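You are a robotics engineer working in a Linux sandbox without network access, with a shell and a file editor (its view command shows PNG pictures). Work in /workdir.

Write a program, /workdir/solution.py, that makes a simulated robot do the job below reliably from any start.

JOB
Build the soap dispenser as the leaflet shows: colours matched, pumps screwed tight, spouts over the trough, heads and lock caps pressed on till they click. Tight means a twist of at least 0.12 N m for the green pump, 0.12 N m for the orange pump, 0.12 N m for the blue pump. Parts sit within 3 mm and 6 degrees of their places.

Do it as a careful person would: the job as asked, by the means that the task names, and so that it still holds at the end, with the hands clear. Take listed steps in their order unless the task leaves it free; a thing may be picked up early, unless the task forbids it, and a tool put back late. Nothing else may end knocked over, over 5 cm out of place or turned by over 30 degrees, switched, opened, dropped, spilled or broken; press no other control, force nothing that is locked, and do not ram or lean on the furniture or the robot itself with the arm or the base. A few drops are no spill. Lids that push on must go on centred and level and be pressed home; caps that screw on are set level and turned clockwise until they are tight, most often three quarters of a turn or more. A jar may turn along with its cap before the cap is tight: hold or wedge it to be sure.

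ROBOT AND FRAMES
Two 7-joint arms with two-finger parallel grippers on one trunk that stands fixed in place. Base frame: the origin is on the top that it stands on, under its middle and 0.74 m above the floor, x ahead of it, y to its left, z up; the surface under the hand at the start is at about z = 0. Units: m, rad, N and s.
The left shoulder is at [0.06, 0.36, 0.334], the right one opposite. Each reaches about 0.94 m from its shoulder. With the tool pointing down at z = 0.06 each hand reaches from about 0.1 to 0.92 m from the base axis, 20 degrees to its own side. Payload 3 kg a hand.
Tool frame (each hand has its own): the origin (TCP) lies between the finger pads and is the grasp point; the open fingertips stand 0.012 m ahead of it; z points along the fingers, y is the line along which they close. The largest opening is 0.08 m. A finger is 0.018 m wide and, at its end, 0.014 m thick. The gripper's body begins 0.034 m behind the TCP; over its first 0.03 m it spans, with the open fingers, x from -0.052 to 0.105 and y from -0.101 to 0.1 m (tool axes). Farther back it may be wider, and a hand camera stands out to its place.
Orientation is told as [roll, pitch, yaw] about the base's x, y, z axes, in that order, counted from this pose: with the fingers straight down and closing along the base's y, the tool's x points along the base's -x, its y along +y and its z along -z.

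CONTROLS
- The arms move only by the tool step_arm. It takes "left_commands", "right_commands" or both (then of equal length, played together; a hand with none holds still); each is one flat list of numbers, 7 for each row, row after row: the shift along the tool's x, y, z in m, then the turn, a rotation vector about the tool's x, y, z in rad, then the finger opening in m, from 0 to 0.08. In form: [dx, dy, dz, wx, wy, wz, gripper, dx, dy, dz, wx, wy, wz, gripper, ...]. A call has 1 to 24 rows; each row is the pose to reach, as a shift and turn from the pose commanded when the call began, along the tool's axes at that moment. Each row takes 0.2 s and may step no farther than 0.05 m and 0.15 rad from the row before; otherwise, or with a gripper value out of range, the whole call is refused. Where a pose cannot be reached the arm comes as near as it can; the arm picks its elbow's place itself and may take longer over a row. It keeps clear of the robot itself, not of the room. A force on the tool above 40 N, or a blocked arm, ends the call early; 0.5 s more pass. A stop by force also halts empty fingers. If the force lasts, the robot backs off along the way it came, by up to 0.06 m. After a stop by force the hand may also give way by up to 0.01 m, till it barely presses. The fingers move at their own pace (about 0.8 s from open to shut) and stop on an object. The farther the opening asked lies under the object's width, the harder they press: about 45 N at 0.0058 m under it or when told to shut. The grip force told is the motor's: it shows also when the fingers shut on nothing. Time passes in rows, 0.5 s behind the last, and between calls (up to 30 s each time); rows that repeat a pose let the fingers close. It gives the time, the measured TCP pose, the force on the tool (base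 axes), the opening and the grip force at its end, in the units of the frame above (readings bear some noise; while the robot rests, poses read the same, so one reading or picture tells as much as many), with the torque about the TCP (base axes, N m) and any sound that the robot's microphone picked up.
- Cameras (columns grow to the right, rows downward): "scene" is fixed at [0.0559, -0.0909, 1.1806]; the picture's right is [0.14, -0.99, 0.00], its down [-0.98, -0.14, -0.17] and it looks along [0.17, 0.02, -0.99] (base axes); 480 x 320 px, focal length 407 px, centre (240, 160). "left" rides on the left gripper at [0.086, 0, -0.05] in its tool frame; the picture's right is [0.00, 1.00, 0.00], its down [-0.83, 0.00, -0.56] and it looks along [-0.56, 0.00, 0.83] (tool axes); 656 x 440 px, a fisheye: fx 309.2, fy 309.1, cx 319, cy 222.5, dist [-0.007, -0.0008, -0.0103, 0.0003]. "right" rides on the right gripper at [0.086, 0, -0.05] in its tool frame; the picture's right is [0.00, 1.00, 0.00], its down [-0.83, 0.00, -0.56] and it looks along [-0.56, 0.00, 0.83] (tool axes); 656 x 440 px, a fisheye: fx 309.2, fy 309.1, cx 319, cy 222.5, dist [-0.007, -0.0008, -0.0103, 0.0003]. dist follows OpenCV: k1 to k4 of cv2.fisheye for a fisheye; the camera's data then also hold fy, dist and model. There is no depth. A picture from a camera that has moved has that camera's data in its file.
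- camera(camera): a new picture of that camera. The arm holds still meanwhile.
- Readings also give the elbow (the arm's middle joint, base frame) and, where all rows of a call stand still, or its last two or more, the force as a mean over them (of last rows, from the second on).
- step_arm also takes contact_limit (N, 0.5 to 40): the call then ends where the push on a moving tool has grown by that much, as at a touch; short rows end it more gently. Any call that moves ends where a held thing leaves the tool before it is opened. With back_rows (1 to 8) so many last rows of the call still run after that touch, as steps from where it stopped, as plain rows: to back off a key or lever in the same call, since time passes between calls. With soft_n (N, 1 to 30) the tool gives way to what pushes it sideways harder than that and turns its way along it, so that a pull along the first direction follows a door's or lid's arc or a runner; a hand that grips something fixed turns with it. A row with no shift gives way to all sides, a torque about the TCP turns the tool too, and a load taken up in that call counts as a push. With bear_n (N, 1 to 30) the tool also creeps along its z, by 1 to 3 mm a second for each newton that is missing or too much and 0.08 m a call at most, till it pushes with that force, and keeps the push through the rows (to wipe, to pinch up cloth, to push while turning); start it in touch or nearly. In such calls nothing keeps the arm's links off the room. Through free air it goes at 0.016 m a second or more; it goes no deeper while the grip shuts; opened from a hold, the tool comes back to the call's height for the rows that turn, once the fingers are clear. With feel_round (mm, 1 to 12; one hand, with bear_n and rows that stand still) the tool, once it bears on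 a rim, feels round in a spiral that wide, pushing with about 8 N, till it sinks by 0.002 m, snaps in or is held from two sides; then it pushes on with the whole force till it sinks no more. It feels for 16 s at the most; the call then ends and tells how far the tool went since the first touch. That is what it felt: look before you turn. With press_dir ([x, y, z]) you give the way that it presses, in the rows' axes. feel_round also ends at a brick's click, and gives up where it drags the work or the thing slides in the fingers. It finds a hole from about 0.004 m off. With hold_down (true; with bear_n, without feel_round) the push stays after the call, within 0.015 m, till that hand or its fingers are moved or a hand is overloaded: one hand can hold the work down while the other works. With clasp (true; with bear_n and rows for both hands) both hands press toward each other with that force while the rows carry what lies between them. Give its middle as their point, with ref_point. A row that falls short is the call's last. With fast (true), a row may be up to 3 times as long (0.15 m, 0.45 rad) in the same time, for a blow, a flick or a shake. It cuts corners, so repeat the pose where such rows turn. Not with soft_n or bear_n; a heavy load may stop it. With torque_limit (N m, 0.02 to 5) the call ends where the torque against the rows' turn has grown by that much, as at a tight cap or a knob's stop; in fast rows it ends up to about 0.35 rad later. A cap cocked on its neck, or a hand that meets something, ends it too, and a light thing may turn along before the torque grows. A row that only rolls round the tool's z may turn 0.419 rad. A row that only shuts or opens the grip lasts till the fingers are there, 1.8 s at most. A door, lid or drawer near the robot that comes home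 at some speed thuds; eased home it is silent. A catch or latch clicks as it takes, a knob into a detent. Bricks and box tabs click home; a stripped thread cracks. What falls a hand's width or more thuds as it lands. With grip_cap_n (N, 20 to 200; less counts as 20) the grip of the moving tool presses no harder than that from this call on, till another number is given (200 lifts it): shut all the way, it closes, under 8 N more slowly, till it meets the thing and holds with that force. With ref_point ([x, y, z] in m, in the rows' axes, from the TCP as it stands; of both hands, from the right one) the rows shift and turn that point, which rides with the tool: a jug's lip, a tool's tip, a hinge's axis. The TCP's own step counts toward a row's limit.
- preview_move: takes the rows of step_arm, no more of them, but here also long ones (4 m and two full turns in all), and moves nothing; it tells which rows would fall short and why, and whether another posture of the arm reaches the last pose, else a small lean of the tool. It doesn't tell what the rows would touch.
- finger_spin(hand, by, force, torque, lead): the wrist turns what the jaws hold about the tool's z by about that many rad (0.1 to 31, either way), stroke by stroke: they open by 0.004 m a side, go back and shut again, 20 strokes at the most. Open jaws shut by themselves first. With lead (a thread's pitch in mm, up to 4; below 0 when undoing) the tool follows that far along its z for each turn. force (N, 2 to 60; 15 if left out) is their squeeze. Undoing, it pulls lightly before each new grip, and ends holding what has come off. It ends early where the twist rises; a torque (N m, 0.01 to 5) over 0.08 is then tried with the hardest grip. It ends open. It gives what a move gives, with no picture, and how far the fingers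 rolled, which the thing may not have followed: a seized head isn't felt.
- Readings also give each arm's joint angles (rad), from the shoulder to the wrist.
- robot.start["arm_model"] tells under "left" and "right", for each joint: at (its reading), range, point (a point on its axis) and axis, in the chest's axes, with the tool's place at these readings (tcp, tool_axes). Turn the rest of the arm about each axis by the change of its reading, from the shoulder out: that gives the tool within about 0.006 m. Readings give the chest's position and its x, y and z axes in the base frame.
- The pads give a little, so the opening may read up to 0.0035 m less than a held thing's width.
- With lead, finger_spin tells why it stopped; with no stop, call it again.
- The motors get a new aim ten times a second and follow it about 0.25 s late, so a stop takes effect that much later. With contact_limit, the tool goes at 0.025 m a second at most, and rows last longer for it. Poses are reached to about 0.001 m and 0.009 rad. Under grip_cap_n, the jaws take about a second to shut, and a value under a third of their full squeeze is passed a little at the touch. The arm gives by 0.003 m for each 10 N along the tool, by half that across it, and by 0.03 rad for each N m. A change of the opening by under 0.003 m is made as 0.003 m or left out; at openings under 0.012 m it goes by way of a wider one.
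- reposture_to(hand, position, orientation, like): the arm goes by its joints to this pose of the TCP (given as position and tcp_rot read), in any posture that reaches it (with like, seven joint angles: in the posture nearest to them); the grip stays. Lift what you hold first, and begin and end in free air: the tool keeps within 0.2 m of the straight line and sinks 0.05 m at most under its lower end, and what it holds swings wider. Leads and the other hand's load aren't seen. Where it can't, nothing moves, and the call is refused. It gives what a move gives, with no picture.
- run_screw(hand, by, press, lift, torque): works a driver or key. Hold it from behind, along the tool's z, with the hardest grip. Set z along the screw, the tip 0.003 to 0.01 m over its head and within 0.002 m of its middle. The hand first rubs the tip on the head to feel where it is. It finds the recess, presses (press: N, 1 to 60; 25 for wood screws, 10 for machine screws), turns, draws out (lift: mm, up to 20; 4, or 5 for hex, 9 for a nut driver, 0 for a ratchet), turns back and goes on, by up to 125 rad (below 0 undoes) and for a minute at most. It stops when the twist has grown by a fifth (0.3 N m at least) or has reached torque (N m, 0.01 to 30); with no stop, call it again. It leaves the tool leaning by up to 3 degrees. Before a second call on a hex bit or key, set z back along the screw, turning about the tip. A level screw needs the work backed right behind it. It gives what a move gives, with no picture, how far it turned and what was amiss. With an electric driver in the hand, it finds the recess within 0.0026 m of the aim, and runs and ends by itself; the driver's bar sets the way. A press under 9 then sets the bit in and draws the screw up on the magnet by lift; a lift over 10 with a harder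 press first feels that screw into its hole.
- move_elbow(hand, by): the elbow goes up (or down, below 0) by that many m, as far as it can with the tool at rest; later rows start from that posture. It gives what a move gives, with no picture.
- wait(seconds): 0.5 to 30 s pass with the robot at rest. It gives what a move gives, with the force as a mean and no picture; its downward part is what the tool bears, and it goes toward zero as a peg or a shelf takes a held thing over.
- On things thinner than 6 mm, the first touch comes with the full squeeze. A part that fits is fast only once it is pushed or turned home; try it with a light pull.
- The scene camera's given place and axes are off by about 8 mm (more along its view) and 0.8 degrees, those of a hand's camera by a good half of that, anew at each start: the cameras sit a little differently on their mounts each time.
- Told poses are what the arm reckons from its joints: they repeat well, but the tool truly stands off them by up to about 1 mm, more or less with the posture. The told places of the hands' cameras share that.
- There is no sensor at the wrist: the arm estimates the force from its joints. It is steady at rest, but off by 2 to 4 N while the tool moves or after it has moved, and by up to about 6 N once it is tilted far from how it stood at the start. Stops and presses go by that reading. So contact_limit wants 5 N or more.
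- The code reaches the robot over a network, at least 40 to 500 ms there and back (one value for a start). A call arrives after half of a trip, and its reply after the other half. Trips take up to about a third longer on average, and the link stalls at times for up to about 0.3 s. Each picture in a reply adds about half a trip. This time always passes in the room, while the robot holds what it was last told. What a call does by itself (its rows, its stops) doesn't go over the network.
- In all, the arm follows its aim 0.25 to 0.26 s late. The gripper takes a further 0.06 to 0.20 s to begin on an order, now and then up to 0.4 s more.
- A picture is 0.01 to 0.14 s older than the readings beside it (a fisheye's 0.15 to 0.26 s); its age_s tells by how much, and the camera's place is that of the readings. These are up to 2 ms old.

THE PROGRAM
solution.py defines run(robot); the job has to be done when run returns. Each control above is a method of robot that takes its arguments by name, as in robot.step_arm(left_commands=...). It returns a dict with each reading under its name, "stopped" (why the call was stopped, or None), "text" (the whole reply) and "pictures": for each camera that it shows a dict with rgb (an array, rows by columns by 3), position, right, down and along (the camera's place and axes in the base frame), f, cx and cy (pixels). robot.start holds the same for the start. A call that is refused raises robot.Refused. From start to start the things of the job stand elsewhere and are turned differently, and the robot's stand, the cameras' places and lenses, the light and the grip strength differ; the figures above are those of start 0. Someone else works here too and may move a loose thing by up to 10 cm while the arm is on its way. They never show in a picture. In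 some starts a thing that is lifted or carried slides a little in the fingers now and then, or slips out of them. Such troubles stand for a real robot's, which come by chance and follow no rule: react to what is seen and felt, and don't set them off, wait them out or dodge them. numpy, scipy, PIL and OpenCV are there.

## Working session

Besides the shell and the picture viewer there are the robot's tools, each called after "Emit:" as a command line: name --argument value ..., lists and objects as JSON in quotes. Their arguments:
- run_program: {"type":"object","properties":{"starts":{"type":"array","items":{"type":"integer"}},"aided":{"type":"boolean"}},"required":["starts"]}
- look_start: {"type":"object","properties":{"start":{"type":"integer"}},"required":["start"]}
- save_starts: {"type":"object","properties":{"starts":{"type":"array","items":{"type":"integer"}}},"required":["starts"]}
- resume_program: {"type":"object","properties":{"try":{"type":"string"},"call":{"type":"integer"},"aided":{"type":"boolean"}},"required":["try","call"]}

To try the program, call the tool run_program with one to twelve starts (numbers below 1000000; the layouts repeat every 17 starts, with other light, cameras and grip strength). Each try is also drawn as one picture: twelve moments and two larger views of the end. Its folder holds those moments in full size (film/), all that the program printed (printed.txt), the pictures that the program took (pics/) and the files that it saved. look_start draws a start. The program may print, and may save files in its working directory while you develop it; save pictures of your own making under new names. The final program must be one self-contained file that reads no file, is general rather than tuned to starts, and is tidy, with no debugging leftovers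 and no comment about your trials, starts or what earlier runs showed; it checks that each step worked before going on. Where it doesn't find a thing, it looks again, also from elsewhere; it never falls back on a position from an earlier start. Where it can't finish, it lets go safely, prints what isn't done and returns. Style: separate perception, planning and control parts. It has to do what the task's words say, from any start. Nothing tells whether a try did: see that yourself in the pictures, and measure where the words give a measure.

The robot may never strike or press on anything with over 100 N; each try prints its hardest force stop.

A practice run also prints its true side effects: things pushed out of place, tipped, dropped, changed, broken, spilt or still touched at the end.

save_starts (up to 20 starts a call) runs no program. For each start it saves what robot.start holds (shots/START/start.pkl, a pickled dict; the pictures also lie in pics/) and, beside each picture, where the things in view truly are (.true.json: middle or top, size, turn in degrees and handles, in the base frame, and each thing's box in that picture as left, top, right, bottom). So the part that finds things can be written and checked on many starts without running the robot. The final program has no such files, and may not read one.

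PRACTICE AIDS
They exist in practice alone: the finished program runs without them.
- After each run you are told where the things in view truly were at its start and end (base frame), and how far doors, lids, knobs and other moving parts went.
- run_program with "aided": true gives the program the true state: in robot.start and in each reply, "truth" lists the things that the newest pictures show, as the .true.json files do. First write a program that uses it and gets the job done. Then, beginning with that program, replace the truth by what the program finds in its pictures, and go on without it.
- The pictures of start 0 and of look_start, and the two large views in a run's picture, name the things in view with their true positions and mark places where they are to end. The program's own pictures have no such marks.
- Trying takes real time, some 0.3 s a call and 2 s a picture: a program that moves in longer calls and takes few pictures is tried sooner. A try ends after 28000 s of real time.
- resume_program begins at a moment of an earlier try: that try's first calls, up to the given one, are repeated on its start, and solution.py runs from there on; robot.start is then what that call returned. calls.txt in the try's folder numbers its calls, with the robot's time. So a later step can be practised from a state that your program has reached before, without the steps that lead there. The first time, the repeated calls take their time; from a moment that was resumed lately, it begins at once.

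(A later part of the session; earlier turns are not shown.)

```bash
cd /workdir && cat src/e_view.py src/f_find.py
```

```text
# ======================================================================================
# Perception: pictures and the fit of shapes to their edges
# ======================================================================================

# Logarithms of red and of blue over green, counted from those of the table top.
TINTS = {"table": (0, 0), "green": (-0.22, -0.35), "orange": (0.52, -0.66), "blue": (-0.34, 0.4),
         "wood": (0.26, -0.16), "grey": (0.11, 0.09)}
CLASSES = [*TINTS, "glare"]


def likeness(tints, name):
    """From 0 to 1: how much nearer the tints lie to the named one than to any other."""
    away = {key: np.hypot(tints[..., 0] - red, tints[..., 1] - blue) for key, (red, blue) in TINTS.items()}
    own = away.pop(name)
    other = np.min(list(away.values()), 0)
    return np.clip(0.5 + (other - own) / (other + own), 0, 1)


@dataclass
class Camera:
    """What is learnt about a hand camera: its pose in the tool's frame and the tint in which it shows the table."""
    mount: np.ndarray
    table_tint: np.ndarray


class View:
    """One picture of a hand camera, with the tool's pose, the finger opening and the arms' places at that moment."""

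    def __init__(self, picture, tool, opening, camera, balls):
        self.size = np.array(picture["rgb"].shape[1::-1])
        self.focal = np.array([picture["f"], picture.get("fy", picture["f"])])
        self.centre = np.array([picture["cx"], picture["cy"]])
        self.distortion = picture["dist"]
        self.tool, self.camera, self.balls = tool, camera, balls
        self.hand = Boxes.joined([fingers(opening).grown(1.5 * MM), PALM[:1]])
        rgb = picture["rgb"].astype(np.float32) + 4
        self.image = cv2.GaussianBlur(16 * np.sqrt(rgb), (0, 0), 0.6)
        logs = np.log(cv2.GaussianBlur(rgb, (0, 0), 0.8))
        self.raw_tint = logs[..., ::2] - logs[..., 1:2]
        usual = cv2.medianBlur(cv2.cvtColor(picture["rgb"], cv2.COLOR_RGB2GRAY), 71)
        usual = np.log(np.maximum(usual, np.percentile(usual, 75), dtype=np.float32) + 4)
        self.glare = np.clip((logs[..., 1] - usual - 0.15) / 0.15, 0, 1)

    @property
    def pose(self):
        return self.tool @ self.camera.mount

    def likeness(self, pixels, name):
        """From 0 to 1: how well the pixels agree with a colour. Glare washes out any colour."""
        return np.maximum(likeness(sample(self.raw_tint, pixels) - self.camera.table_tint, name), 0.6 * sample(self.glare, pixels))

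    def pixels(self, rays):
        """Where directions in the camera's frame lie in the fisheye picture."""
        radius = np.hypot(rays[..., 0], rays[..., 1]) + 1e-12
        angle = np.arctan2(radius, rays[..., 2])
        bent = angle * np.polyval([*self.distortion[::-1], 1], np.minimum(angle, 1.3) ** 2)
        return rays[..., :2] * (bent / radius)[..., None] * self.focal + self.centre

    def project(self, points):
        return self.pixels(apply(inverse(self.pose), points))

    def within(self, pixels, border=4):
        return ((np.linalg.norm(pixels - self.centre, axis=-1) < 1.03 * self.focal[0] - border)
                & np.all((pixels > border) & (pixels < self.size - 1 - border), -1))

    def hidden(self, points, scenery=()):
        """Which points lie behind the robot or behind one of the things."""
        eye = self.pose[:3, 3]
        rays, depth = unit(points - eye), np.linalg.norm(points - eye, axis=1)
        near, far, _ = self.hand.at(self.tool).depths(eye, rays)
        hidden = np.any((near < far) & (near > 0) & (near < depth), 0)
        centres, radii = self.balls[:, :3] - eye, self.balls[:, 3]
        along = rays @ centres.T
        hidden |= np.any((along > radii) & (along < depth[:, None]) & (np.sum(centres ** 2, 1) - along ** 2 < radii ** 2), 1)
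        for thing in scenery:
            near, far, _ = thing.kind.shape.outline.at(thing.pose).depths(eye, rays)
            crossing = np.flatnonzero((near[0] < np.minimum(far[0], depth)) & ~hidden)
            if len(crossing):
                local = inverse(thing.pose)
                first = thing.kind.shape.cast(apply(local, eye), rays[crossing] @ local[:3, :3].T)[0]
                hidden[crossing] = first < depth[crossing] - 1.5 * MM
        return hidden

    def clear(self):
        """Mask of the pixels that show the room and not the robot or the rim of the lens."""
        pixels = 4.0 * np.stack(np.meshgrid(*map(np.arange, self.size // 4)), -1) + 1.5
        bent = (pixels - self.centre) / self.focal
        angle = np.linalg.norm(bent, axis=-1, keepdims=True)
        rays = np.concatenate([unit(bent) * np.sin(angle), np.cos(angle)], -1)
        clear = self.within(pixels) & ~self.hidden(apply(self.pose, 3 * rays.reshape(-1, 3))).reshape(pixels.shape[:2])
        return cv2.resize(ndimage.binary_erosion(clear).astype(np.float32), tuple(self.size))

    def classes(self):
        """Each clear pixel's share in each of the tints, from 0 to 255."""
        tints = self.raw_tint - self.camera.table_tint
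        shares = {name: likeness(tints, name) for name in TINTS}
        shares["glare"] = shares["table"] * self.glare
        shares["table"] -= shares["glare"]
        shares = np.stack([shares[name] for name in CLASSES], -1)
        return (255 * self.clear[..., None] * shares / shares.sum(-1, keepdims=True)).astype(np.uint8)


def sample(image, pixels):
    flat = pixels.reshape(-1, 2).astype(np.float32)
    rows = np.resize(flat, (len(flat) // 1024 + 1, 1024, 2))
    values = cv2.remap(image, rows, None, cv2.INTER_LINEAR).reshape((-1,) + image.shape[2:])
    return values[:len(flat)].reshape(pixels.shape[:-1] + image.shape[2:])


class EdgeScan:
    """The picture's contrast across each visible edge point of a thing, over a range of pixels to both sides."""

    STEP = 0.5
    FAINT = 1.5

    def __init__(self, thing, place, view, scenery, reach):
        self.view = view
        shape, pixel = thing.kind.shape, 1 / view.focal[0]
        to_camera = inverse(view.pose) @ place
        eye = inverse(to_camera)[:3, 3]
        points, tangents = shape.edges(eye)
        depth, rays = np.linalg.norm(points - eye, axis=1), unit(points - eye)
        across = np.cross(rays, tangents)
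        shown = (np.linalg.norm(across, axis=1) > 0.25) & view.within(view.pixels(apply(to_camera, points)))
        across = unit(across)
        depths, upward, coloured = np.swapaxes([shape.cast(eye, rays + side * pixel * across) for side in (1, -1)], 0, 1)
        outline = np.isinf(depths).any(0)
        beyond = np.minimum(depths, 9) - depth
        slant = 2 * MM + 0.012 * np.sqrt(depth)
        shown &= (beyond.min(0) > -slant) & (np.abs(beyond).min(0) < slant)
        shown &= (upward[0] != upward[1]) | (coloured[0] != coloured[1]) | (np.abs(beyond[0] - beyond[1]) > slant)
        for side in (-1, 1):
            beside = points[shown] + side * 2 * pixel * (across * depth[:, None])[shown]
            shown[shown] = ~view.hidden(apply(place, beside), scenery)
        brighter = np.where(upward[0] != upward[1], upward[0] - upward[1], np.sign(beyond[1] - beyond[0]) * upward[0])
        brighter = (brighter * thing.kind.matte * ~outline * coloured.all(0))[shown, None]

        self.points = apply(place, points[shown])
        self.pull = (across / (depth * pixel)[:, None])[shown] @ place[:3, :3].T
        steps = np.arange(-math.ceil(reach) - 3, math.ceil(reach) + 3.1, self.STEP)
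        self.offsets = steps[4:-4]
        rays, across = (vectors[shown] @ to_camera[:3, :3].T for vectors in (rays, across))
        lines = rays[:, None] + pixel * steps[:, None] * across[:, None]
        along = pixel * np.cross(across, rays)[:, None]
        profile = np.mean([sample(view.image, view.pixels(lines + shift * along)) for shift in (-1.5, 0, 1.5)], 0)
        slope = profile[:, 5:-3] - profile[:, 3:-5]
        self.contrast = np.where(brighter != 0, np.maximum(0, slope.sum(2) * brighter / math.sqrt(3)),
                                 np.linalg.norm(slope, axis=2))
        self.trust = np.ones_like(self.contrast)
        if thing.colour:
            alike = view.likeness(view.pixels(lines), thing.colour)
            for seen, wanted in zip((alike[:, 8:], alike[:, :-8]), coloured[:, shown, None]):
                self.trust *= np.where(wanted, 0.05 + 0.95 * seen, 1 - 0.8 * seen)

    def jacobian(self, pivot):
        """Pixels that each edge point moves across its edge for a small shift and turn in the pivot's frame."""
        points, pull = apply(inverse(pivot), self.points), self.pull @ pivot[:3, :3]
        return np.c_[pull, np.cross(points, pull)]

    def score(self, moves, blur):
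        """Contrast under the edges for each column of moves."""
        soft = self.trust * np.sqrt(np.maximum(self.contrast - self.FAINT, 0))
        soft = ndimage.gaussian_filter1d(soft, blur / self.STEP, axis=1)
        index = np.clip(np.round((moves - self.offsets[0]) / self.STEP).astype(int), 0, len(self.offsets) - 1)
        return np.take_along_axis(soft, index, 1).sum(0)

    def peaks(self, expected, window):
        """Offset of the likeliest edge near the expected one at each point, and its weight."""
        before, here, after = self.contrast[:, :-2], self.contrast[:, 1:-1], self.contrast[:, 2:]
        nearness = np.exp(-0.5 * ((self.offsets[1:-1] - expected[:, None]) / window) ** 2)
        merit = (here >= after) & (here > before) & (here > self.FAINT)
        merit = merit * np.minimum(here, 15 + 0.2 * here) * nearness * self.trust[:, 1:-1]
        best, each = merit.argmax(1), np.arange(len(merit))
        a, b, c = before[each, best], here[each, best], after[each, best]
        offset = self.offsets[1 + best] + 0.5 * self.STEP * (a - c) / np.minimum(a - 2 * b + c, -1e-6)
        return offset, np.minimum(b / 8, 1) * self.trust[each, 1 + best] * (merit[each, best] > 0)


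@dataclass
class Fit:
    pose: np.ndarray
    support: float   # share of the visible edge points that lie on an edge of the pictures
    count: int       # number of visible edge points


def spread(x=0.0, y=0.0, z=0.0, roll=0.0, pitch=0.0, yaw=0.0):
    """How far a pose may be off, in millimetres and degrees."""
    return np.r_[MM * np.array([x, y, z]), np.radians([roll, pitch, yaw])]


def settle(scans, jacobian, move, drift, window):
    """Robust least squares for the move (in units of its spread) that lays the edges on those of the pictures."""
    cuts = np.cumsum([len(scan.points) for scan in scans])[:-1]
    found = [scan.peaks(expected, window) for scan, expected in zip(scans, np.split(jacobian @ move, cuts))]
    offsets, strength = (np.concatenate(column) for column in zip(*found))
    for _ in range(6):
        weights = strength / (1 + ((offsets - jacobian @ move) / (0.15 + 0.25 * window)) ** 2)
        weighted = jacobian.T * weights
        move = np.linalg.solve(weighted @ jacobian + np.eye(len(move)), weighted @ offsets - drift)
    return move, (strength > 0.15) & (np.abs(offsets - jacobian @ move) < 0.9)


def search(scans, jacobians, reach):
    """The move (in units of its spread) with the most contrast under the edges: at random, then axis by axis."""
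    def best_of(moves, blur):
        scores = sum(scan.score(jacobian @ moves, max(0.7, blur)) for scan, jacobian in zip(scans, jacobians))
        return moves[:, np.argmax(scores - 0.15 * np.sum(moves ** 2, 0))]

    trials = np.c_[np.zeros(6), np.random.default_rng(0).normal(size=(6, 1200))]
    move = best_of(trials, reach / 15)
    move = best_of(move[:, None] + 0.3 * trials, reach / 40)
    for axis in (0, 1, 2, 3, 4, 5) * 2:
        moves = np.tile(move[:, None], 122)
        moves[axis, 1:] = np.linspace(-3, 3, 121)
        move = best_of(moves, 0.7)
    return move


def fit(thing, guess, views, play, scenery=(), pivot=None):
    """Pose of a thing near the guess that best explains the views. The play is told in the pivot's frame."""
    pivot = guess if pivot is None else pivot
    drift, place = np.zeros(6), guess
    for stage, window in enumerate((2.0, 1.6, 1.1)):
        scans = [EdgeScan(thing, place, view, scenery, 4) for view in views]
        jacobians = [scan.jacobian(pivot) * play for scan in scans]
        jacobian, move = np.vstack(jacobians), np.zeros(6)
        if len(jacobian) < 12:
            return Fit(guess, 0.0, 0)
        reach = min(60, 2.8 * np.linalg.norm(jacobian, axis=1).max())
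        if stage == 0 and reach > 4:
            scans = [EdgeScan(thing, place, view, scenery, reach) for view in views]
            move = search(scans, jacobians, reach)
        move, agreed = settle(scans, jacobian, move, drift, window)
        drift += move
        place = pivot @ pose(*np.split(drift * play, 2)) @ inverse(pivot) @ guess
    return Fit(place, float(agreed.mean()), len(agreed))


def calibrate(thing, guess, views, scenery):
    """The true mount of the views' camera, found together with the pose of a thing that they all show."""
    camera = views[0].camera
    play = np.r_[spread(6, 6, 1.5, 0.3, 0.3, 2), spread(5, 5, 10, 0.7, 0.7, 0.7)]
    told, drift, place = camera.mount, np.zeros(12), guess
    alone = [fit(thing, guess, [view], spread(6, 6, 7, 0.7, 0.7, 1.5), scenery) for view in views]
    for stage, window in enumerate((3.0, 2.2, 1.6, 1.1, 1.1)):
        scans = [EdgeScan(thing, place, view, scenery, 30 if stage == 0 else 5) for view in views]
        jacobians = [np.c_[scan.jacobian(guess), -scan.jacobian(scan.view.pose)] * play for scan in scans]
        jacobian, move = np.vstack(jacobians), np.zeros(12)
        if stage == 0:
            steps = [inverse(guess) @ found.pose for found in alone]
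            seen = np.concatenate([scan.jacobian(guess) @ np.r_[step[:3, 3], turn_of(step)] for scan, step in zip(scans, steps)])
            for _ in range(8):
                weighted = jacobian.T / (1 + (seen - jacobian @ move) ** 2)
                move = np.linalg.solve(weighted @ jacobian + np.eye(12), weighted @ seen)
        move, agreed = settle(scans, jacobian, move, drift, window)
        drift += move
        steps = np.split(drift * play, 4)
        place = guess @ pose(*steps[:2])
        camera.mount = told @ pose(*steps[2:])
    mount, camera.mount = camera.mount, told
    return Fit(place, float(agreed.mean()), len(agreed)), mount
# ======================================================================================
# Perception: finding things on the table
# ======================================================================================

SURE = 0.45     # support from which a fit is believed


def table_tint(views):
    """The commonest tint that the views show on the table in front of the robot."""
    points = np.stack(np.meshgrid(np.arange(0.1, 0.6, 0.004), np.arange(-0.45, 0.45, 0.004), [0.0]), -1).reshape(-1, 3)
    tints = np.vstack([sample(view.raw_tint, pixels)[sample(view.clear, pixels) > 0.99]
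                       for view in views for pixels in [view.project(points)]])
    tint = np.median(tints, 0)
    for radius in (0.1, 0.06, 0.04, 0.03, 0.03):
        tint = tints[np.linalg.norm(tints - tint, axis=1) < radius].mean(0)
    return tint


def top_heights(kind, place, cells):
    """Height of a thing's top over each of the table's points; minus infinity beside the thing."""
    eye, local = np.r_[place[:2, 3], 50], inverse(place)
    rays = unit(np.c_[cells.reshape(-1, 2), np.zeros(cells.size // 2)] - eye)
    depths = kind.shape.cast(apply(local, eye), rays @ local[:3, :3].T)[0]
    return (eye[2] + depths * rays[:, 2]).reshape(cells.shape[:-1])


class Survey:
    """What several views show of a part of the table, laid on level planes and seen from above."""

    CELL = 2.5 * MM

    def __init__(self, views, low=(-0.15, -0.95), high=(0.85, 1.05)):
        self.views = views
        self.classes = [view.classes() for view in views]
        self.cells = np.stack(np.meshgrid(*(np.arange(a, b, self.CELL) for a, b in zip(low, high)), indexing="ij"), -1)
        self.layers = {}
        self.known = []

    def erase(self, boxes, tints):
        """Takes out of the views what is explained by boxes with these tints."""
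        corners = boxes.grown(2 * MM).corners()
        for view, classes in zip(self.views, self.classes):
            mask = np.zeros(classes.shape[:2], np.uint8)
            for box in corners:
                if view.within(view.project(box), -60).any():
                    seams = view.project(np.linspace(box[:, None], box, 3).reshape(-1, 3))
                    cv2.fillConvexPoly(mask, cv2.convexHull(seams.round().astype(np.int32)), 1)
            mask = cv2.dilate(mask, np.ones((3, 3))) > 0
            classes[mask] *= ~np.isin(CLASSES, tints)
        self.layers.clear()

    def know(self, things):
        for thing in things:
            self.erase(thing.hull, [thing.tint, "grey", "glare"] + ["wood"] * (thing.tint == "orange"))
            self.known.append(thing)

    def layer(self, height):
        """For each tint, the share of the views that show it at each point of the plane. Near views count more."""
        height = round(height / (3 * MM)) * 3 * MM
        if height not in self.layers:
            points = np.dstack([self.cells, np.full(self.cells.shape[:2], height)]).astype(np.float32)
            shown = 0
            for view, classes in zip(self.views, self.classes):
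                rays = apply(inverse(view.pose).astype(np.float32), points)
                pixels, weight = view.pixels(rays).astype(np.float32), np.sum(rays ** 2, -1, keepdims=True) ** -1.5
                shown += weight / 255 * cv2.remap(classes, pixels, None, cv2.INTER_LINEAR)
            self.layers[height] = dict(zip(CLASSES, np.moveaxis(shown / (shown.sum(-1, keepdims=True) + 0.3), -1, 0)))
        return self.layers[height]

    def table(self):
        """Where the table ends: its least and its greatest x and y."""
        shown = self.layer(0)["table"] > 0.6
        xs, ys = self.cells[:, 0, 0], self.cells[0, :, 1]
        ends = []
        for places, shares, low in ((xs, shown[:, abs(ys) < 0.5].mean(1), 0), (ys, shown[(xs > 0.1) & (xs < 0.7)].mean(0), -0.4)):
            bare = places[shares < 0.08]
            ends.append((bare[bare < low].max(initial=places[0]), bare[bare > 0.45].min(initial=places[-1])))
        return np.transpose(ends)

    def matches(self, thing, rest, count=2, yaws=None):
        """The poses at which the footprint of the thing, resting so, best matches its tint; each with its score."""
        kind = thing.kind
        low, high = kind.shape.outline.at(rest).bounds()
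        reach = math.hypot(*np.maximum(-low[0], high[0])[:2])
        half = math.ceil(reach / self.CELL) + 6
        steps = self.CELL * np.arange(-3 * half, 3 * half + 1) / 3
        tops = top_heights(kind, rest, np.stack(np.meshgrid(steps, steps, indexing="ij"), -1))
        level = kind.level * MM + rest[2, 3]
        inside = (tops > -MM) & (tops < level + 65 * MM)
        away = ndimage.distance_transform_edt(~inside) * self.CELL / 3
        around = (away > 2 * MM) & (away < 11 * MM) & np.isinf(tops)
        template = cv2.blur(9 * (inside / inside.sum() - around / around.sum()), (3, 3))

        layer = self.layer(level)
        evidence = np.maximum(layer[thing.tint] + 0.7 * layer["glare"] - layer["table"], 0)
        if yaws is None:
            period = 2 * math.pi / kind.turns
            yaws = [0] if kind.turns == ROUND else np.arange(0, period, max(3 * MM / reach, 0.03))
        best, best_yaw = np.full(evidence.shape, -1.0, np.float32), np.zeros(evidence.shape)
        for yaw in yaws:
            turn = cv2.getRotationMatrix2D((3 * half, 3 * half), math.degrees(yaw), 1)
            scores = cv2.filter2D(evidence, -1, cv2.warpAffine(template, turn, template.shape)[::3, ::3],
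                                  borderType=cv2.BORDER_CONSTANT)
            best_yaw[scores > best] = yaw
            best = np.maximum(best, scores)
        peaks = np.argwhere((best == ndimage.maximum_filter(best, 9)) & (best > 0.08))
        peaks = sorted(map(tuple, peaks), key=lambda peak: -best[peak])[:count]
        return [(float(best[peak]), planar(*self.cells[peak], 0, best_yaw[peak]) @ rest) for peak in peaks]

    def shows(self, thing, place):
        """The share of the thing's tint along its middle line, were it at the place."""
        low, high = thing.kind.shape.outline.bounds()
        points = apply(place, np.linspace((0.8 * low[0, 0], 0, 0), (0.8 * high[0, 0], 0, 0), 12))
        layer = self.layer(place[2, 3] + thing.kind.level * MM)[thing.tint]
        return ndimage.map_coordinates(layer, ((points[:, :2] - self.cells[0, 0]) / self.CELL).T, order=1).mean()

    def nearest(self, place, count=4):
        """The views that show a place best."""
        point = apply(place, [(0, 0, 0.01)])
        views = [view for view in self.views if view.within(view.project(point))[0] and not view.hidden(point, self.known)[0]]
        return sorted(views, key=lambda view: distance(view.pose, place))[:count] or self.views[:1]

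    def fit(self, thing, place):
        return fit(thing, place, self.nearest(place), play_of(thing, 3), self.known, upright(place))

    def find(self, thing):
        """The likeliest fit of the thing anywhere in the survey, or None."""
        matches = [match for rest in thing.kind.rests for match in self.matches(thing, rest, 3)]
        belief, best = 0.0, None
        for score, place in sorted(matches, key=lambda match: -match[0]):
            for twin in thing.kind.twins if score > belief else ():
                found = self.fit(thing, upright(place) @ planar(yaw=twin) @ inverse(upright(place)) @ place)
                if score * found.support > belief:
                    belief, best = score * found.support, found
        return best


def upright(place):
    return planar(*place[:3, 3], yaw_of(place))


def play_of(thing, shift):
    """How far a thing that rests somewhere may be off, if its middle may be off by that many millimetres."""
    length = thing.kind.shape.outline.halves.max() / MM
    return spread(shift, shift, 0.5, 0, 0, 0 if thing.kind.turns == ROUND else math.degrees(shift / length) + 0.2)


def survey_of(world, views):
    """A survey of the table without the robot and the leaflet."""
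    survey = Survey(views, world.table[0] + 0.01, world.table[1] - 0.01)
    survey.erase(ROBOT_FEET, ["grey", "glare"])
    if world.leaflet.pose is not None:
        survey.erase(world.leaflet.hull, CLASSES[1:])
        survey.known.append(world.leaflet)
    return survey


def find_leaflet(world, views):
    """The leaflet leans at the back of the table and faces the robot."""
    matches = survey_of(world, views).matches(world.leaflet, LEAFLET.rests[0], 1, np.radians(np.arange(-160, -20, 2)))
    for _, place in matches:
        return fit(world.leaflet, place, views, spread(10, 6, 1, 1, 0.2, 1.5), [], upright(place)).pose
    return None


def find_again(world, survey, thing):
    """Where a thing is now: at its last known place if the views bear that out, or else where it matches best."""
    if thing.kind is PLATE and world.holder.pose is not None:
        slot = max((world.holder.pose @ slot for slot in HOLDER_SLOTS), key=lambda slot: survey.shows(thing, slot))
        if survey.shows(thing, slot) > 0.3:
            return Fit(slot, 1.0, 0)
    if thing.kind is HOLDER and thing.pose is None:
        def plates_in(strip):
            return sum(survey.shows(plate, strip @ slot) for plate in world.of_kind(PLATE) for slot in HOLDER_SLOTS)

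        strips = [place for _, place in survey.matches(thing, np.eye(4))]
        return survey.fit(thing, max(strips, key=plates_in)) if strips else None
    options = [] if thing.pose is None else [survey.fit(thing, thing.pose)]
    if not options or options[0].support < SURE:
        options.append(survey.find(thing))
    return max(filter(None, options), key=lambda found: found.support, default=None)


def carrier_of(world, part):
    """The fixture on which a part that is not yet seated rests, if any."""
    carrier = {PLATE: world.holder, PUMP: world.rack, HEAD: world.board, BAR: world.cradle}.get(part.kind)
    if carrier and carrier.pose is not None and part.pose[2, 3] > 4 * MM:
        return carrier if carrier.kind.shape.outline.at(carrier.pose).gaps_to_points(part.pose[None, :3, 3]).min() < 5 * MM else None
    return None


def locate(world, views):
    """Finds all that is not seated, big things first. Returns the things about which the views leave doubt."""
    survey, doubtful = survey_of(world, views), []
    for kind in (STAND, BAR, BOTTLE, PUMP, TROUGH, RACK, HOLDER, BOARD, PLATE, HEAD, CAP):
        for thing in world.of_kind(kind):
            if thing.seated:
                continue
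            found = find_again(world, survey, thing)
            if found is None or found.support < SURE:
                doubtful.append(thing)
            if found:
                world.move(thing, found.pose)
                survey.know([thing] + [part for part in world.parts if part.seated and kind is STAND])
    bar = world.part(BAR)
    if not bar.seated and bar.pose is not None and bar.pose[2, 3] > 6 * MM:
        world.cradle.pose = planar(*bar.pose[:2, 3], 0, yaw_of(bar.pose))
    for part in world.parts:
        if not part.seated and part.pose is not None:
            part.on = carrier_of(world, part)
    return doubtful
```

```bash
cd /workdir && cat src/g_plan.py src/h_control.py src/i_scout.py
```

```text
# ======================================================================================
# Planning: free space, postures, paths and transfers
# ======================================================================================

# Balls that cover the arm: link, centre in the link's frame, radius (mm).
BALLS = np.array([
    (0, 0, 0, 60, 85), (0, -60, 0, 50, 85), (0, 0, 0, 140, 68), (1, 0, 0, -130, 65), (1, 0, -30, -60, 65),
    (1, 0, -70, 0, 64), (1, 0, 0, 0, 64), (2, 0, 0, 70, 64), (2, 0, -60, 35, 62), (2, 0, -120, 0, 62),
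    (2, 0, -180, 0, 62), (3, 0, 0, -90, 60), (3, 40, 25, -45, 58), (3, 83, 55, 0, 58), (4, 0, 0, 0, 58),
    (4, 0, 0, 55, 58), (4, -40, 45, 25, 58), (4, -83, 95, 0, 60), (5, 0, 0, -230, 60), (5, 0, 40, -180, 50),
    (5, 0, 75, -130, 38), (5, 0, 85, -75, 40), (5, 0, 80, 0, 54), (5, 0, 30, 0, 54), (6, 0, 0, 0, 54),
    (6, 45, 0, 0, 50), (6, 88, 35, 0, 50), (6, 88, -12, 0, 50), (7, 0, 0, 70, 48)])
BALL_LINKS, BALL_CENTRES, BALL_RADII = BALLS[:, 0], MM * BALLS[:, 1:4], MM * BALLS[:, 4]
TRUNK_BALLS, MOVING_BALLS, WRIST_BALLS, ARM_BALLS = slice(0, 10), slice(5, None), slice(20, None), slice(0, 21)

ROBOT_FITTINGS = Boxes.spanning(
    [((-0.09, 0.135), (side * 0.26, side * 0.46), (0, 0.02)) for side in (-1, 1)]
    + [((-0.055, 0.055), (-0.055, 0.055), (0, 0.06)), ((-0.07, 0.055), (-0.035, 0.035), (0, 0.11)),
       ((-0.2, -0.005), (-0.035, 0.035), (0, 1.2))])
ROBOT_FEET = Boxes.joined([ROBOT_FITTINGS, Boxes.spanning([((-0.03, 0.13), (side * 0.285, side * 0.435), (0, 0.4)) for side in (-1, 1)])])

FINGER_GAP = 0.0008     # least room at work: for the fingers,
PALM_GAP = 0.004        # for the rest of the hand,
LINK_GAP = 0.02         # and for the arm
TRAVEL_GAP = 0.025      # room wanted round the hand and its load on the way
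JOINT_SLACK = 0.05
CLUTTER = 0.11          # height of the things that anybody may have moved
PARK = np.array([0, -0.55, 0, -1.75, 0, 1.2, math.pi / 4])
PEER = np.array([0, -0.4, 0, -1.9, 0, 0.95, math.pi / 4])
DOWNWARD = 0.6          # pitch of the tool at which its camera looks straight down


def ball_centres(frames):
    links = frames[..., BALL_LINKS, :3, :]
    return (links[..., :3] @ BALL_CENTRES[:, :, None])[..., 0] + links[..., 3]


def arm_balls(postures):
    """Centres and radii of the balls that cover both arms."""
    return np.vstack([np.c_[ball_centres(ARMS[hand].frames(postures[hand])), BALL_RADII] for hand in HANDS])


def walls(ahead, left):
    return Boxes.spanning([((ahead, 2), (-2, 2), (0, 2)), ((-2, 2), (left, 2), (0, 2))])


def blanket(height, beyond=-2):
    """A layer that stands for whatever may be on the table."""
    return Boxes.spanning([((beyond, 2), (-2, 2), (-1, height))])


class Space:
    """The free space of one arm among the given things, above the given height and beside the other arm."""

    def __init__(self, world, hand, things, above=0.0, other_posture=PARK):
        self.arm = ARMS[hand]
        self.posture = world.postures[hand]
        frames = ARMS[OTHER[hand]].frames(other_posture)
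        other_links = Boxes([pose(centre) for centre in ball_centres(frames)], 0.9 * BALL_RADII[:, None] + 0.008)
        room = [blanket(above), ROBOT_FITTINGS, world.room, other_links, PALM.at(frames[-1]), fingers(WIDEST).at(frames[-1])]
        self.obstacles = Boxes.joined(room + [thing.hull for thing in things])

    def gap(self, boxes, tools, enough=TRAVEL_GAP):
        """Room round boxes that ride with the tool, at each of the tool's poses."""
        return boxes.at(np.asarray(tools)).gaps_to(self.obstacles, enough).min(-1)

    def lets_work(self, tools, opening):
        return self.gap(PALM, tools, 0.01).min() > PALM_GAP and self.gap(fingers(opening), tools, 0.003).min() > FINGER_GAP

    def arm_gap(self, frames, boxes):
        """Room to spare round the links, and between the arm and its own hand."""
        centres = ball_centres(frames)
        moving, radii = centres[..., MOVING_BALLS, :], BALL_RADII[MOVING_BALLS]
        low, high = self.obstacles.bounds()
        cloud, margin = moving.reshape(-1, len(radii), 3), radii[:, None] + LINK_GAP + 0.03
        within = (low[:, None] < cloud.max(0) + margin) & (high[:, None] > cloud.min(0) - margin)
        near = self.obstacles[within.all(2).any(1)]
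        to_room = (near.gaps_to_points(moving).min(-1, initial=1) - radii).min(-1) - LINK_GAP
        to_hand = (boxes.at(frames[..., -1, :, :]).gaps_to_points(centres[..., ARM_BALLS, :]).min(-1)
                   - BALL_RADII[ARM_BALLS]).min(-1) - 0.008
        apart = np.linalg.norm(centres[..., WRIST_BALLS, None, :] - centres[..., None, TRUNK_BALLS, :], axis=-1)
        to_trunk = (apart - BALL_RADII[WRIST_BALLS, None] - BALL_RADII[TRUNK_BALLS]).min((-1, -2)) - 0.008
        return np.minimum(to_room, np.minimum(to_hand, to_trunk))

    def strain(self, postures):
        """How awkward the postures are: near a joint's limit, stretched out or twisted."""
        slack = np.maximum(self.arm.slack(postures), 0.01)
        stretch = np.maximum(postures[..., 3] + 1.5, 0)
        return 0.04 / slack + 1.2 * stretch ** 2 + 0.08 * postures[..., 2] ** 2 + 0.08 * postures[..., 4] ** 2

    def course(self, tools, boxes=PALM, postures=None):
        """The easiest way for the arm to carry the tool through the poses: its cost and its posture at each."""
        tools = densely(tools)
        postures = self.arm.postures(tools[0]) if postures is None else postures
        postures = postures[self.arm.slack(postures) > JOINT_SLACK]
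        postures = postures[np.argsort(self.strain(postures))]
        tracks = postures[::max(1, len(postures) // 40), None]
        for tool in tools[1:]:
            if len(tracks):
                postures, reached = self.arm.follow(tracks[:, -1], tool)
                good = reached & (self.arm.slack(postures) > JOINT_SLACK) & (postures[:, 3] < -0.55)
                good &= np.abs(postures - tracks[:, -1]).max(1) < 0.5
                tracks = np.concatenate([tracks, postures[:, None]], 1)[good]
        costs = self.strain(tracks).max(1) + 0.05 * np.abs(tracks[:, -1] - self.posture).max(1)
        best = None
        for first in range(0, len(tracks), 8):
            some = np.argsort(costs)[first:first + 8]
            if best and costs[some[0]] > best[0]:
                break
            gaps = self.arm_gap(self.arm.frames(tracks[some]), boxes).min(1)
            for index, gap in zip(some, gaps):
                cost = costs[index] + 15 * max(0, 0.03 - gap)
                if gap > 0 and (not best or cost < best[0]):
                    best = cost, tracks[index]
        return best

    def path(self, goal, boxes):
        """Postures that lead by straight joint moves from the present one to the goal, or None."""
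        ends = self.arm.frames(np.array([self.posture, goal]))
        end_gaps = self.gap(boxes, ends[:, -1])
        end_gaps -= 0.3 * np.abs(end_gaps) + 0.001
        link_gap = min(0, self.arm_gap(ends, boxes).min() - 0.002)

        def free(postures):
            frames = self.arm.frames(postures)
            away = np.linalg.norm(frames[:, None, -1, :3, 3] - ends[:, -1, :3, 3], axis=2)
            wanted = np.minimum((end_gaps + 0.1 * away).min(1), TRAVEL_GAP - 0.001)
            return (self.gap(boxes, frames[:, -1]) > wanted) & (self.arm_gap(frames, boxes) > link_gap)

        @functools.cache
        def linked(i, j):
            count = 2 + int(np.abs(nodes[i] - nodes[j]).sum() / 0.04)
            postures = np.linspace(nodes[i], nodes[j], count)
            return free(postures[count // 8::max(1, count // 4)]).all() and free(postures).all()

        nodes = np.array([self.posture, goal])
        if linked(0, 1):
            return [goal]
        random = np.random.default_rng(0)
        vias = self.posture + random.uniform(-0.3, 1.3, (300, 1)).clip(0, 1) * (goal - self.posture)
        vias += random.uniform(0, 1, (300, 1)) * (PARK - vias) * (0.3, 1, 0.5, 1, 0.5, 1, 0.1)
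        vias += random.uniform(0, 0.4, (300, 1)) * random.normal(size=(300, 7))
        vias = vias[self.arm.slack(vias) > 0.1]
        nodes = np.vstack([nodes, vias[free(vias)]])
        lengths = np.linalg.norm(nodes[:, None] - nodes, axis=2) + 0.3
        for _ in range(400):
            total, before = csgraph.dijkstra(lengths, indices=0, return_predecessors=True)
            if np.isinf(total[1]):
                break
            route = [1]
            while route[0]:
                route.insert(0, before[route[0]])
            blocked = next((step for step in zip(route, route[1:]) if not linked(*sorted(step))), None)
            if blocked is None:
                return list(nodes[route[1:]])
            lengths[blocked] = lengths[blocked[::-1]] = 0
        return None


def densely(tools, step=0.02, turn=0.2):
    """The poses with more between them, on straight lines."""
    dense = [tools[0]]
    for a, b in zip(tools, tools[1:]):
        count = math.ceil(max(distance(a, b) / step, angle_between(a, b) / turn, 0.01))
        dense += [blend(a, b, share) for share in np.arange(1, count + 1) / count]
    return dense


def hand_boxes(opening, part=None, held=None):
    """Boxes round the hand and round the part that it holds, in the tool's frame."""
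    return Boxes.joined([PALM, fingers(opening)] + ([part.kind.shape.hull.at(held)] if part else []))


@dataclass
class Visit:
    """How the hand comes to a part's place: the tool's poses from there outward, and the posture at the last."""
    place: np.ndarray
    tools: list
    posture: np.ndarray
    cost: float


@dataclass
class Transfer:
    hand: str
    grip: Grip
    take: Visit
    leave: Visit
    cost: float


def ways_out(tool, rise, boxes):
    """Ways from a working pose into free air, with their costs: straight up, on along the fingers, over the clutter."""
    clear = raised(tool, rise + 0.006)
    back = -tool[:3, 2]
    steps = ((0.04, 0), (0, 0.04), (0.07, 0), (0.1, 0), (0.14, 0), (0.02, 0))
    for index, (along, up) in enumerate(steps):
        bend = shifted(clear, along * back + (0, 0, up))
        lacking = max(0, CLUTTER + TRAVEL_GAP - boxes.at(bend).bounds()[0][:, 2].min())
        for rest in sorted({lacking, lacking + 0.04, lacking / 2, 0}):
            yield 0.02 * index + 4 * abs(rest - lacking), [tool, clear, bend, raised(bend, rest)]


def visit(space, part, places, held, opening, rise):
    """The best visit to one of the places, for a part that lies at held in the tool's frame."""
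    loaded = hand_boxes(opening, part, held)
    outer = Boxes.joined([loaded, fingers(WIDEST)])
    load = part.kind.shape.hull.at(held)
    best = None
    for place in places:
        tool = place @ inverse(held)
        if not space.lets_work([tool], opening) or not space.course([tool], loaded):
            continue
        crowding = 25 * (0.015 - space.gap(PALM, [tool], 0.015)[0]) + 100 * (0.003 - space.gap(fingers(opening), [tool], 0.003)[0])
        costs, ways = zip(*ways_out(tool, rise, outer))
        rooms = space.gap(outer, [way[-1] for way in ways])
        costs = costs + 40 * (TRAVEL_GAP - rooms) + crowding
        for index in np.argsort(costs):
            tools = ways[index]
            if best and costs[index] > best.cost:
                break
            if rooms[index] > 0.008 and space.lets_work(densely(tools, 0.01), opening):
                course = space.gap(load, densely(tools[1:], 0.01)[1:], 0.003).min() > 0.001 and space.course(tools, loaded)
                if course:
                    if not best or costs[index] + course[0] < best.cost:
                        best = Visit(place, tools, course[1][-1], costs[index] + course[0])
                    break
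    return best


def alike(part, place):
    return [place @ turn for turn in part.kind.symmetries]


def transfer(world, part, start, goal, rise, things=None):
    """The cheapest way to carry the part from start to goal in one grip, or None."""
    things = world.besides(part) if things is None else things
    spaces = {hand: Space(world, hand, things) for hand in HANDS}
    best = None
    for grip in sorted(part.kind.grips, key=lambda grip: grip.cost):
        held = inverse(grip.tool)
        if PALM.gaps_to(part.kind.shape.hull.at(held), 0.01).min() < PALM_GAP:
            continue
        for hand, space in spaces.items():
            if best and grip.cost + 0.2 > best.cost:
                return best
            take = visit(space, part, alike(part, start), held, grip.open, part.kind.lift)
            leave = take and visit(space, part, alike(part, goal), held, grip.open, rise)
            if leave and (not best or grip.cost + take.cost + leave.cost < best.cost):
                best = Transfer(hand, grip, take, leave, grip.cost + take.cost + leave.cost)
    return best


def sight(point, away, yaw, pitch, mount):
    """The tool's pose at which its camera looks at the point from that far."""
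    tool = planar(yaw=yaw) @ pose(turn=(0, pitch, 0)) @ TOOL_DOWN
    return shifted(tool, point - apply(tool @ mount, (0, 0, away)))


def vantages(world, mounts, point, distances, count):
    """Hands and postures that show the point from as many different sides as possible, in a handy order."""
    boxes, options = hand_boxes(WIDEST), []
    for hand, mount in mounts.items():
        space = Space(world, hand, world.things, CLUTTER + 0.015)
        for yaw, pitch in itertools.product(np.radians(np.arange(-135, 181, 45)), (0, DOWNWARD)):
            for away in distances:
                tool = sight(point, away, yaw, pitch, mount)
                course = space.gap(boxes, [tool])[0] >= TRAVEL_GAP and space.course([tool], boxes)
                if course:
                    options.append((course[0] + 3 * away, hand, course[1][-1], tool @ mount))
                    break
    chosen = []
    while options and len(chosen) < count:
        novelty = [min([angle_between(eye, other[3]) + 4 * distance(eye, other[3]) for other in chosen], default=0) - cost
                   for cost, _, _, eye in options]
        chosen.append(options.pop(np.argmax(novelty)))
    return [(hand, posture) for _, hand, posture, _ in sorted(chosen, key=lambda option: (option[1], option[2][6]))]
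# ======================================================================================
# Control: one hand's moves, grip and camera
# ======================================================================================

SWING = np.array([0.9] * 6 + [2.0])     # longest move of each joint in one call


class Trouble(Exception):
    """A step did not go as planned."""


def floats(values):
    return [float(value) for value in np.ravel(values)]


class Hand:
    """Drives one arm and keeps its latest readings."""

    def __init__(self, robot, world, name):
        self.robot, self.world, self.name = robot, world, name
        self.arm = ARMS[name]
        self.camera = None
        self._read(robot.start)
        self.aim = self.pose
        self.opening = min(WIDEST, self.width)
        self.part, self.held = None, None

    def _read(self, reply):
        def reading(key):
            return reply[f"{self.name}_{key}"]

        self.pose = pose(reading("position"), Rotation.from_euler("xyz", reading("tcp_rot")).as_rotvec()) @ TOOL_DOWN
        self.force, self.torque = np.array(reading("contact_force")), np.array(reading("torque"))
        self.width = reading("gripper_width")
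        self.world.postures[self.name] = self.arm.from_readings(np.array(reading("joint angles")))
        self.stopped = reply.get("stopped")
        self.text = reply.get("text", "")
        self.short = "out of reach" in self.text

    @property
    def posture(self):
        return self.world.postures[self.name]

    @property
    def boxes(self):
        return hand_boxes(self.width, self.part, self.held)

    def play(self, tools, **options):
        """Runs the tool through the poses, one row each. Tells whether it got to the end."""
        for first in range(0, len(tools), 24):
            steps = [inverse(self.aim) @ tool for tool in tools[first:first + 24]]
            rows = [[*step[:3, 3], *turn_of(step), self.opening] for step in steps]
            self._read(self.robot.step_arm(**{f"{self.name}_commands": floats(rows)}, **options))
            if self.stopped or self.short:
                self.aim = self.pose
                return False
            self.aim = self.aim @ pose(steps[-1][:3, 3], turn_of(steps[-1]))
        return True

    def move(self, *tools, step=0.025, **options):
        return self.play(densely([self.aim, *tools], step, 0.12)[1:], **options)

    def open_to(self, opening):
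        self.opening = opening
        return self.play([self.aim])

    def swing(self, posture, splits=2):
        """A straight move of the joints; one that is refused is tried again in halves."""
        tool = self.arm.tool(posture)
        angles = Rotation.from_matrix((tool @ TOOL_DOWN)[:3, :3]).as_euler("xyz")
        try:
            self._read(self.robot.reposture_to(hand=self.name, position=floats(tool[:3, 3]), orientation=floats(angles),
                                               like=floats(self.arm.to_readings(posture))))
        except self.robot.Refused as refusal:
            if not splits:
                raise Trouble(f"the {self.name} arm refuses its path: {refusal}")
            self.swing((self.posture + posture) / 2, splits - 1)
            self.swing(posture, splits - 1)
        self.aim = self.pose if self.stopped else tool
        if self.stopped:
            raise Trouble(f"the {self.name} arm was stopped on its way: {self.stopped}")

    def travel(self, posture):
        """Goes to the posture round everything that is known, and over the clutter if it can."""
        for above in (CLUTTER, 0):
            space = Space(self.world, self.name, self.world.besides(self.part), above, self.world.postures[OTHER[self.name]])
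            path = space.path(posture, self.boxes)
            if path:
                break
        else:
            raise Trouble(f"the {self.name} arm finds no free path")
        for goal in path:
            count = math.ceil(np.abs((goal - self.posture) / SWING).max())
            for stop in np.linspace(self.posture, goal, count + 1)[1:]:
                self.swing(stop)

    def rest(self, seconds=0.5):
        self._read(self.robot.wait(seconds=seconds))

    def look(self):
        self.rest()
        picture = self.robot.camera(camera=self.name)["pictures"][self.name]
        if self.camera is None:
            axes = Rotation.from_matrix(np.c_[picture["right"], picture["down"], picture["along"]])
            self.camera = Camera(inverse(self.pose) @ pose(picture["position"], axes.as_rotvec()), np.zeros(2))
        return View(picture, self.pose, self.width, self.camera, arm_balls(self.world.postures))


class Crew:
    """Both hands. Only one of them is away from its parking posture at a time."""

    def __init__(self, robot, world):
        self.hands = {name: Hand(robot, world, name) for name in HANDS}

    def __iter__(self):
        return iter(self.hands.values())

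    def park(self, names=HANDS):
        for name in names:
            if np.abs(self.hands[name].posture - PARK).max() > 0.05:
                self.hands[name].travel(PARK)

    def bring(self, name, posture):
        self.park([OTHER[name]])
        self.hands[name].travel(posture)
        return self.hands[name]
# ======================================================================================
# The job: getting to know the room and the things
# ======================================================================================

class Scout:
    """Takes the pictures that tell where the room and the things are."""

    def __init__(self, world, crew):
        self.world, self.crew = world, crew

    def views_from(self, stations):
        views = []
        for name, posture in stations:
            try:
                views.append(self.crew.bring(name, posture).look())
            except Trouble as trouble:
                print(f"a view is left out: {trouble}")
        return views

    def views_of(self, point, distances, count, hands=None):
        mounts = {hand.name: hand.camera.mount for hand in hands or self.crew}
        return self.views_from(vantages(self.world, mounts, point, distances, count))

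    def overview(self):
        return self.views_from([(name, posture) for name in HANDS for posture in (PEER, PARK)])

    def learn_room(self):
        """Raises the hands and finds the table, the walls and the leaflet from above."""
        world = self.world
        ahead, left = np.max([hand.pose[:2, 3] for hand in self.crew], 0) + 0.13
        world.room = Boxes.joined([blanket(0.28, beyond=0.42), walls(max(0.75, ahead), max(0.5, left))])
        for hand in self.crew:
            hand.move(raised(hand.aim, 0.1))
        self.crew.park()
        views = self.overview()
        for hand in self.crew:
            hand.camera.table_tint = table_tint([view for view in views if view.camera is hand.camera])
        world.table = Survey(views).table()
        world.leaflet.pose = find_leaflet(world, views)
        if world.leaflet.pose is not None:
            world.room = walls(*world.table[1])
        return views

    def calibrate(self, views):
        """Learns how each camera truly sits on its hand, from views all round the stand."""
        world = self.world
        for hand in self.crew:
            for _ in range(3):
                matches = survey_of(world, views).matches(world.stand, np.eye(4), 1)
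                if matches:
                    place = matches[0][1]
                    around = self.views_of(place[:3, 3] + (0, 0, 0.02), (0.27, 0.35), 8, [hand])
                    trials = [calibrate(world.stand, place @ planar(yaw=twin), around, [world.leaflet])
                              for twin in STAND.twins if around]
                    found, mount = max(trials, key=lambda trial: trial[0].support, default=(Fit(place, 0, 0), None))
                    if found.support > 0.65:
                        hand.camera.mount = mount
                        break
                views = self.overview()
            else:
                print(f"the {hand.name} camera stays as it was told")

    def survey(self):
        """Finds everything anew. Looks closer at what is in doubt, and elsewhere for what is missing."""
        world = self.world
        views = self.overview()
        if world.stand.pose is None:
            world.stand.pose = getattr(survey_of(world, views).find(world.stand), "pose", None)
        middle = np.mean(world.table, 0)[1] if world.stand.pose is None else world.stand.pose[1, 3]
        views += self.sweep((0.13, 0.42), middle + np.array([-0.39, -0.13, 0.13, 0.39]))
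        doubtful = locate(world, views)
        for sweep in (((0.02, 0.28, 0.55), (-0.52, -0.26, 0, 0.26, 0.52)), ((0.15, 0.4), (-0.65, -0.2, 0.2, 0.65))):
            if not doubtful:
                break
            for thing in doubtful:
                if thing.pose is not None:
                    views += self.views_of(thing.pose[:3, 3], (0.27, 0.35), 2)
            if any(thing.pose is None for thing in doubtful):
                views += self.sweep(sweep[0], middle + np.array(sweep[1]))
            doubtful = locate(world, views)
        return doubtful

    def sweep(self, xs, ys):
        mounts = {hand.name: hand.camera.mount for hand in self.crew}
        stations = [station for x in xs for y in ys for station in vantages(self.world, mounts, (x, y, 0), (0.35,), 1)]
        return self.views_from(sorted(stations, key=lambda station: (station[0], station[1][0])))
```

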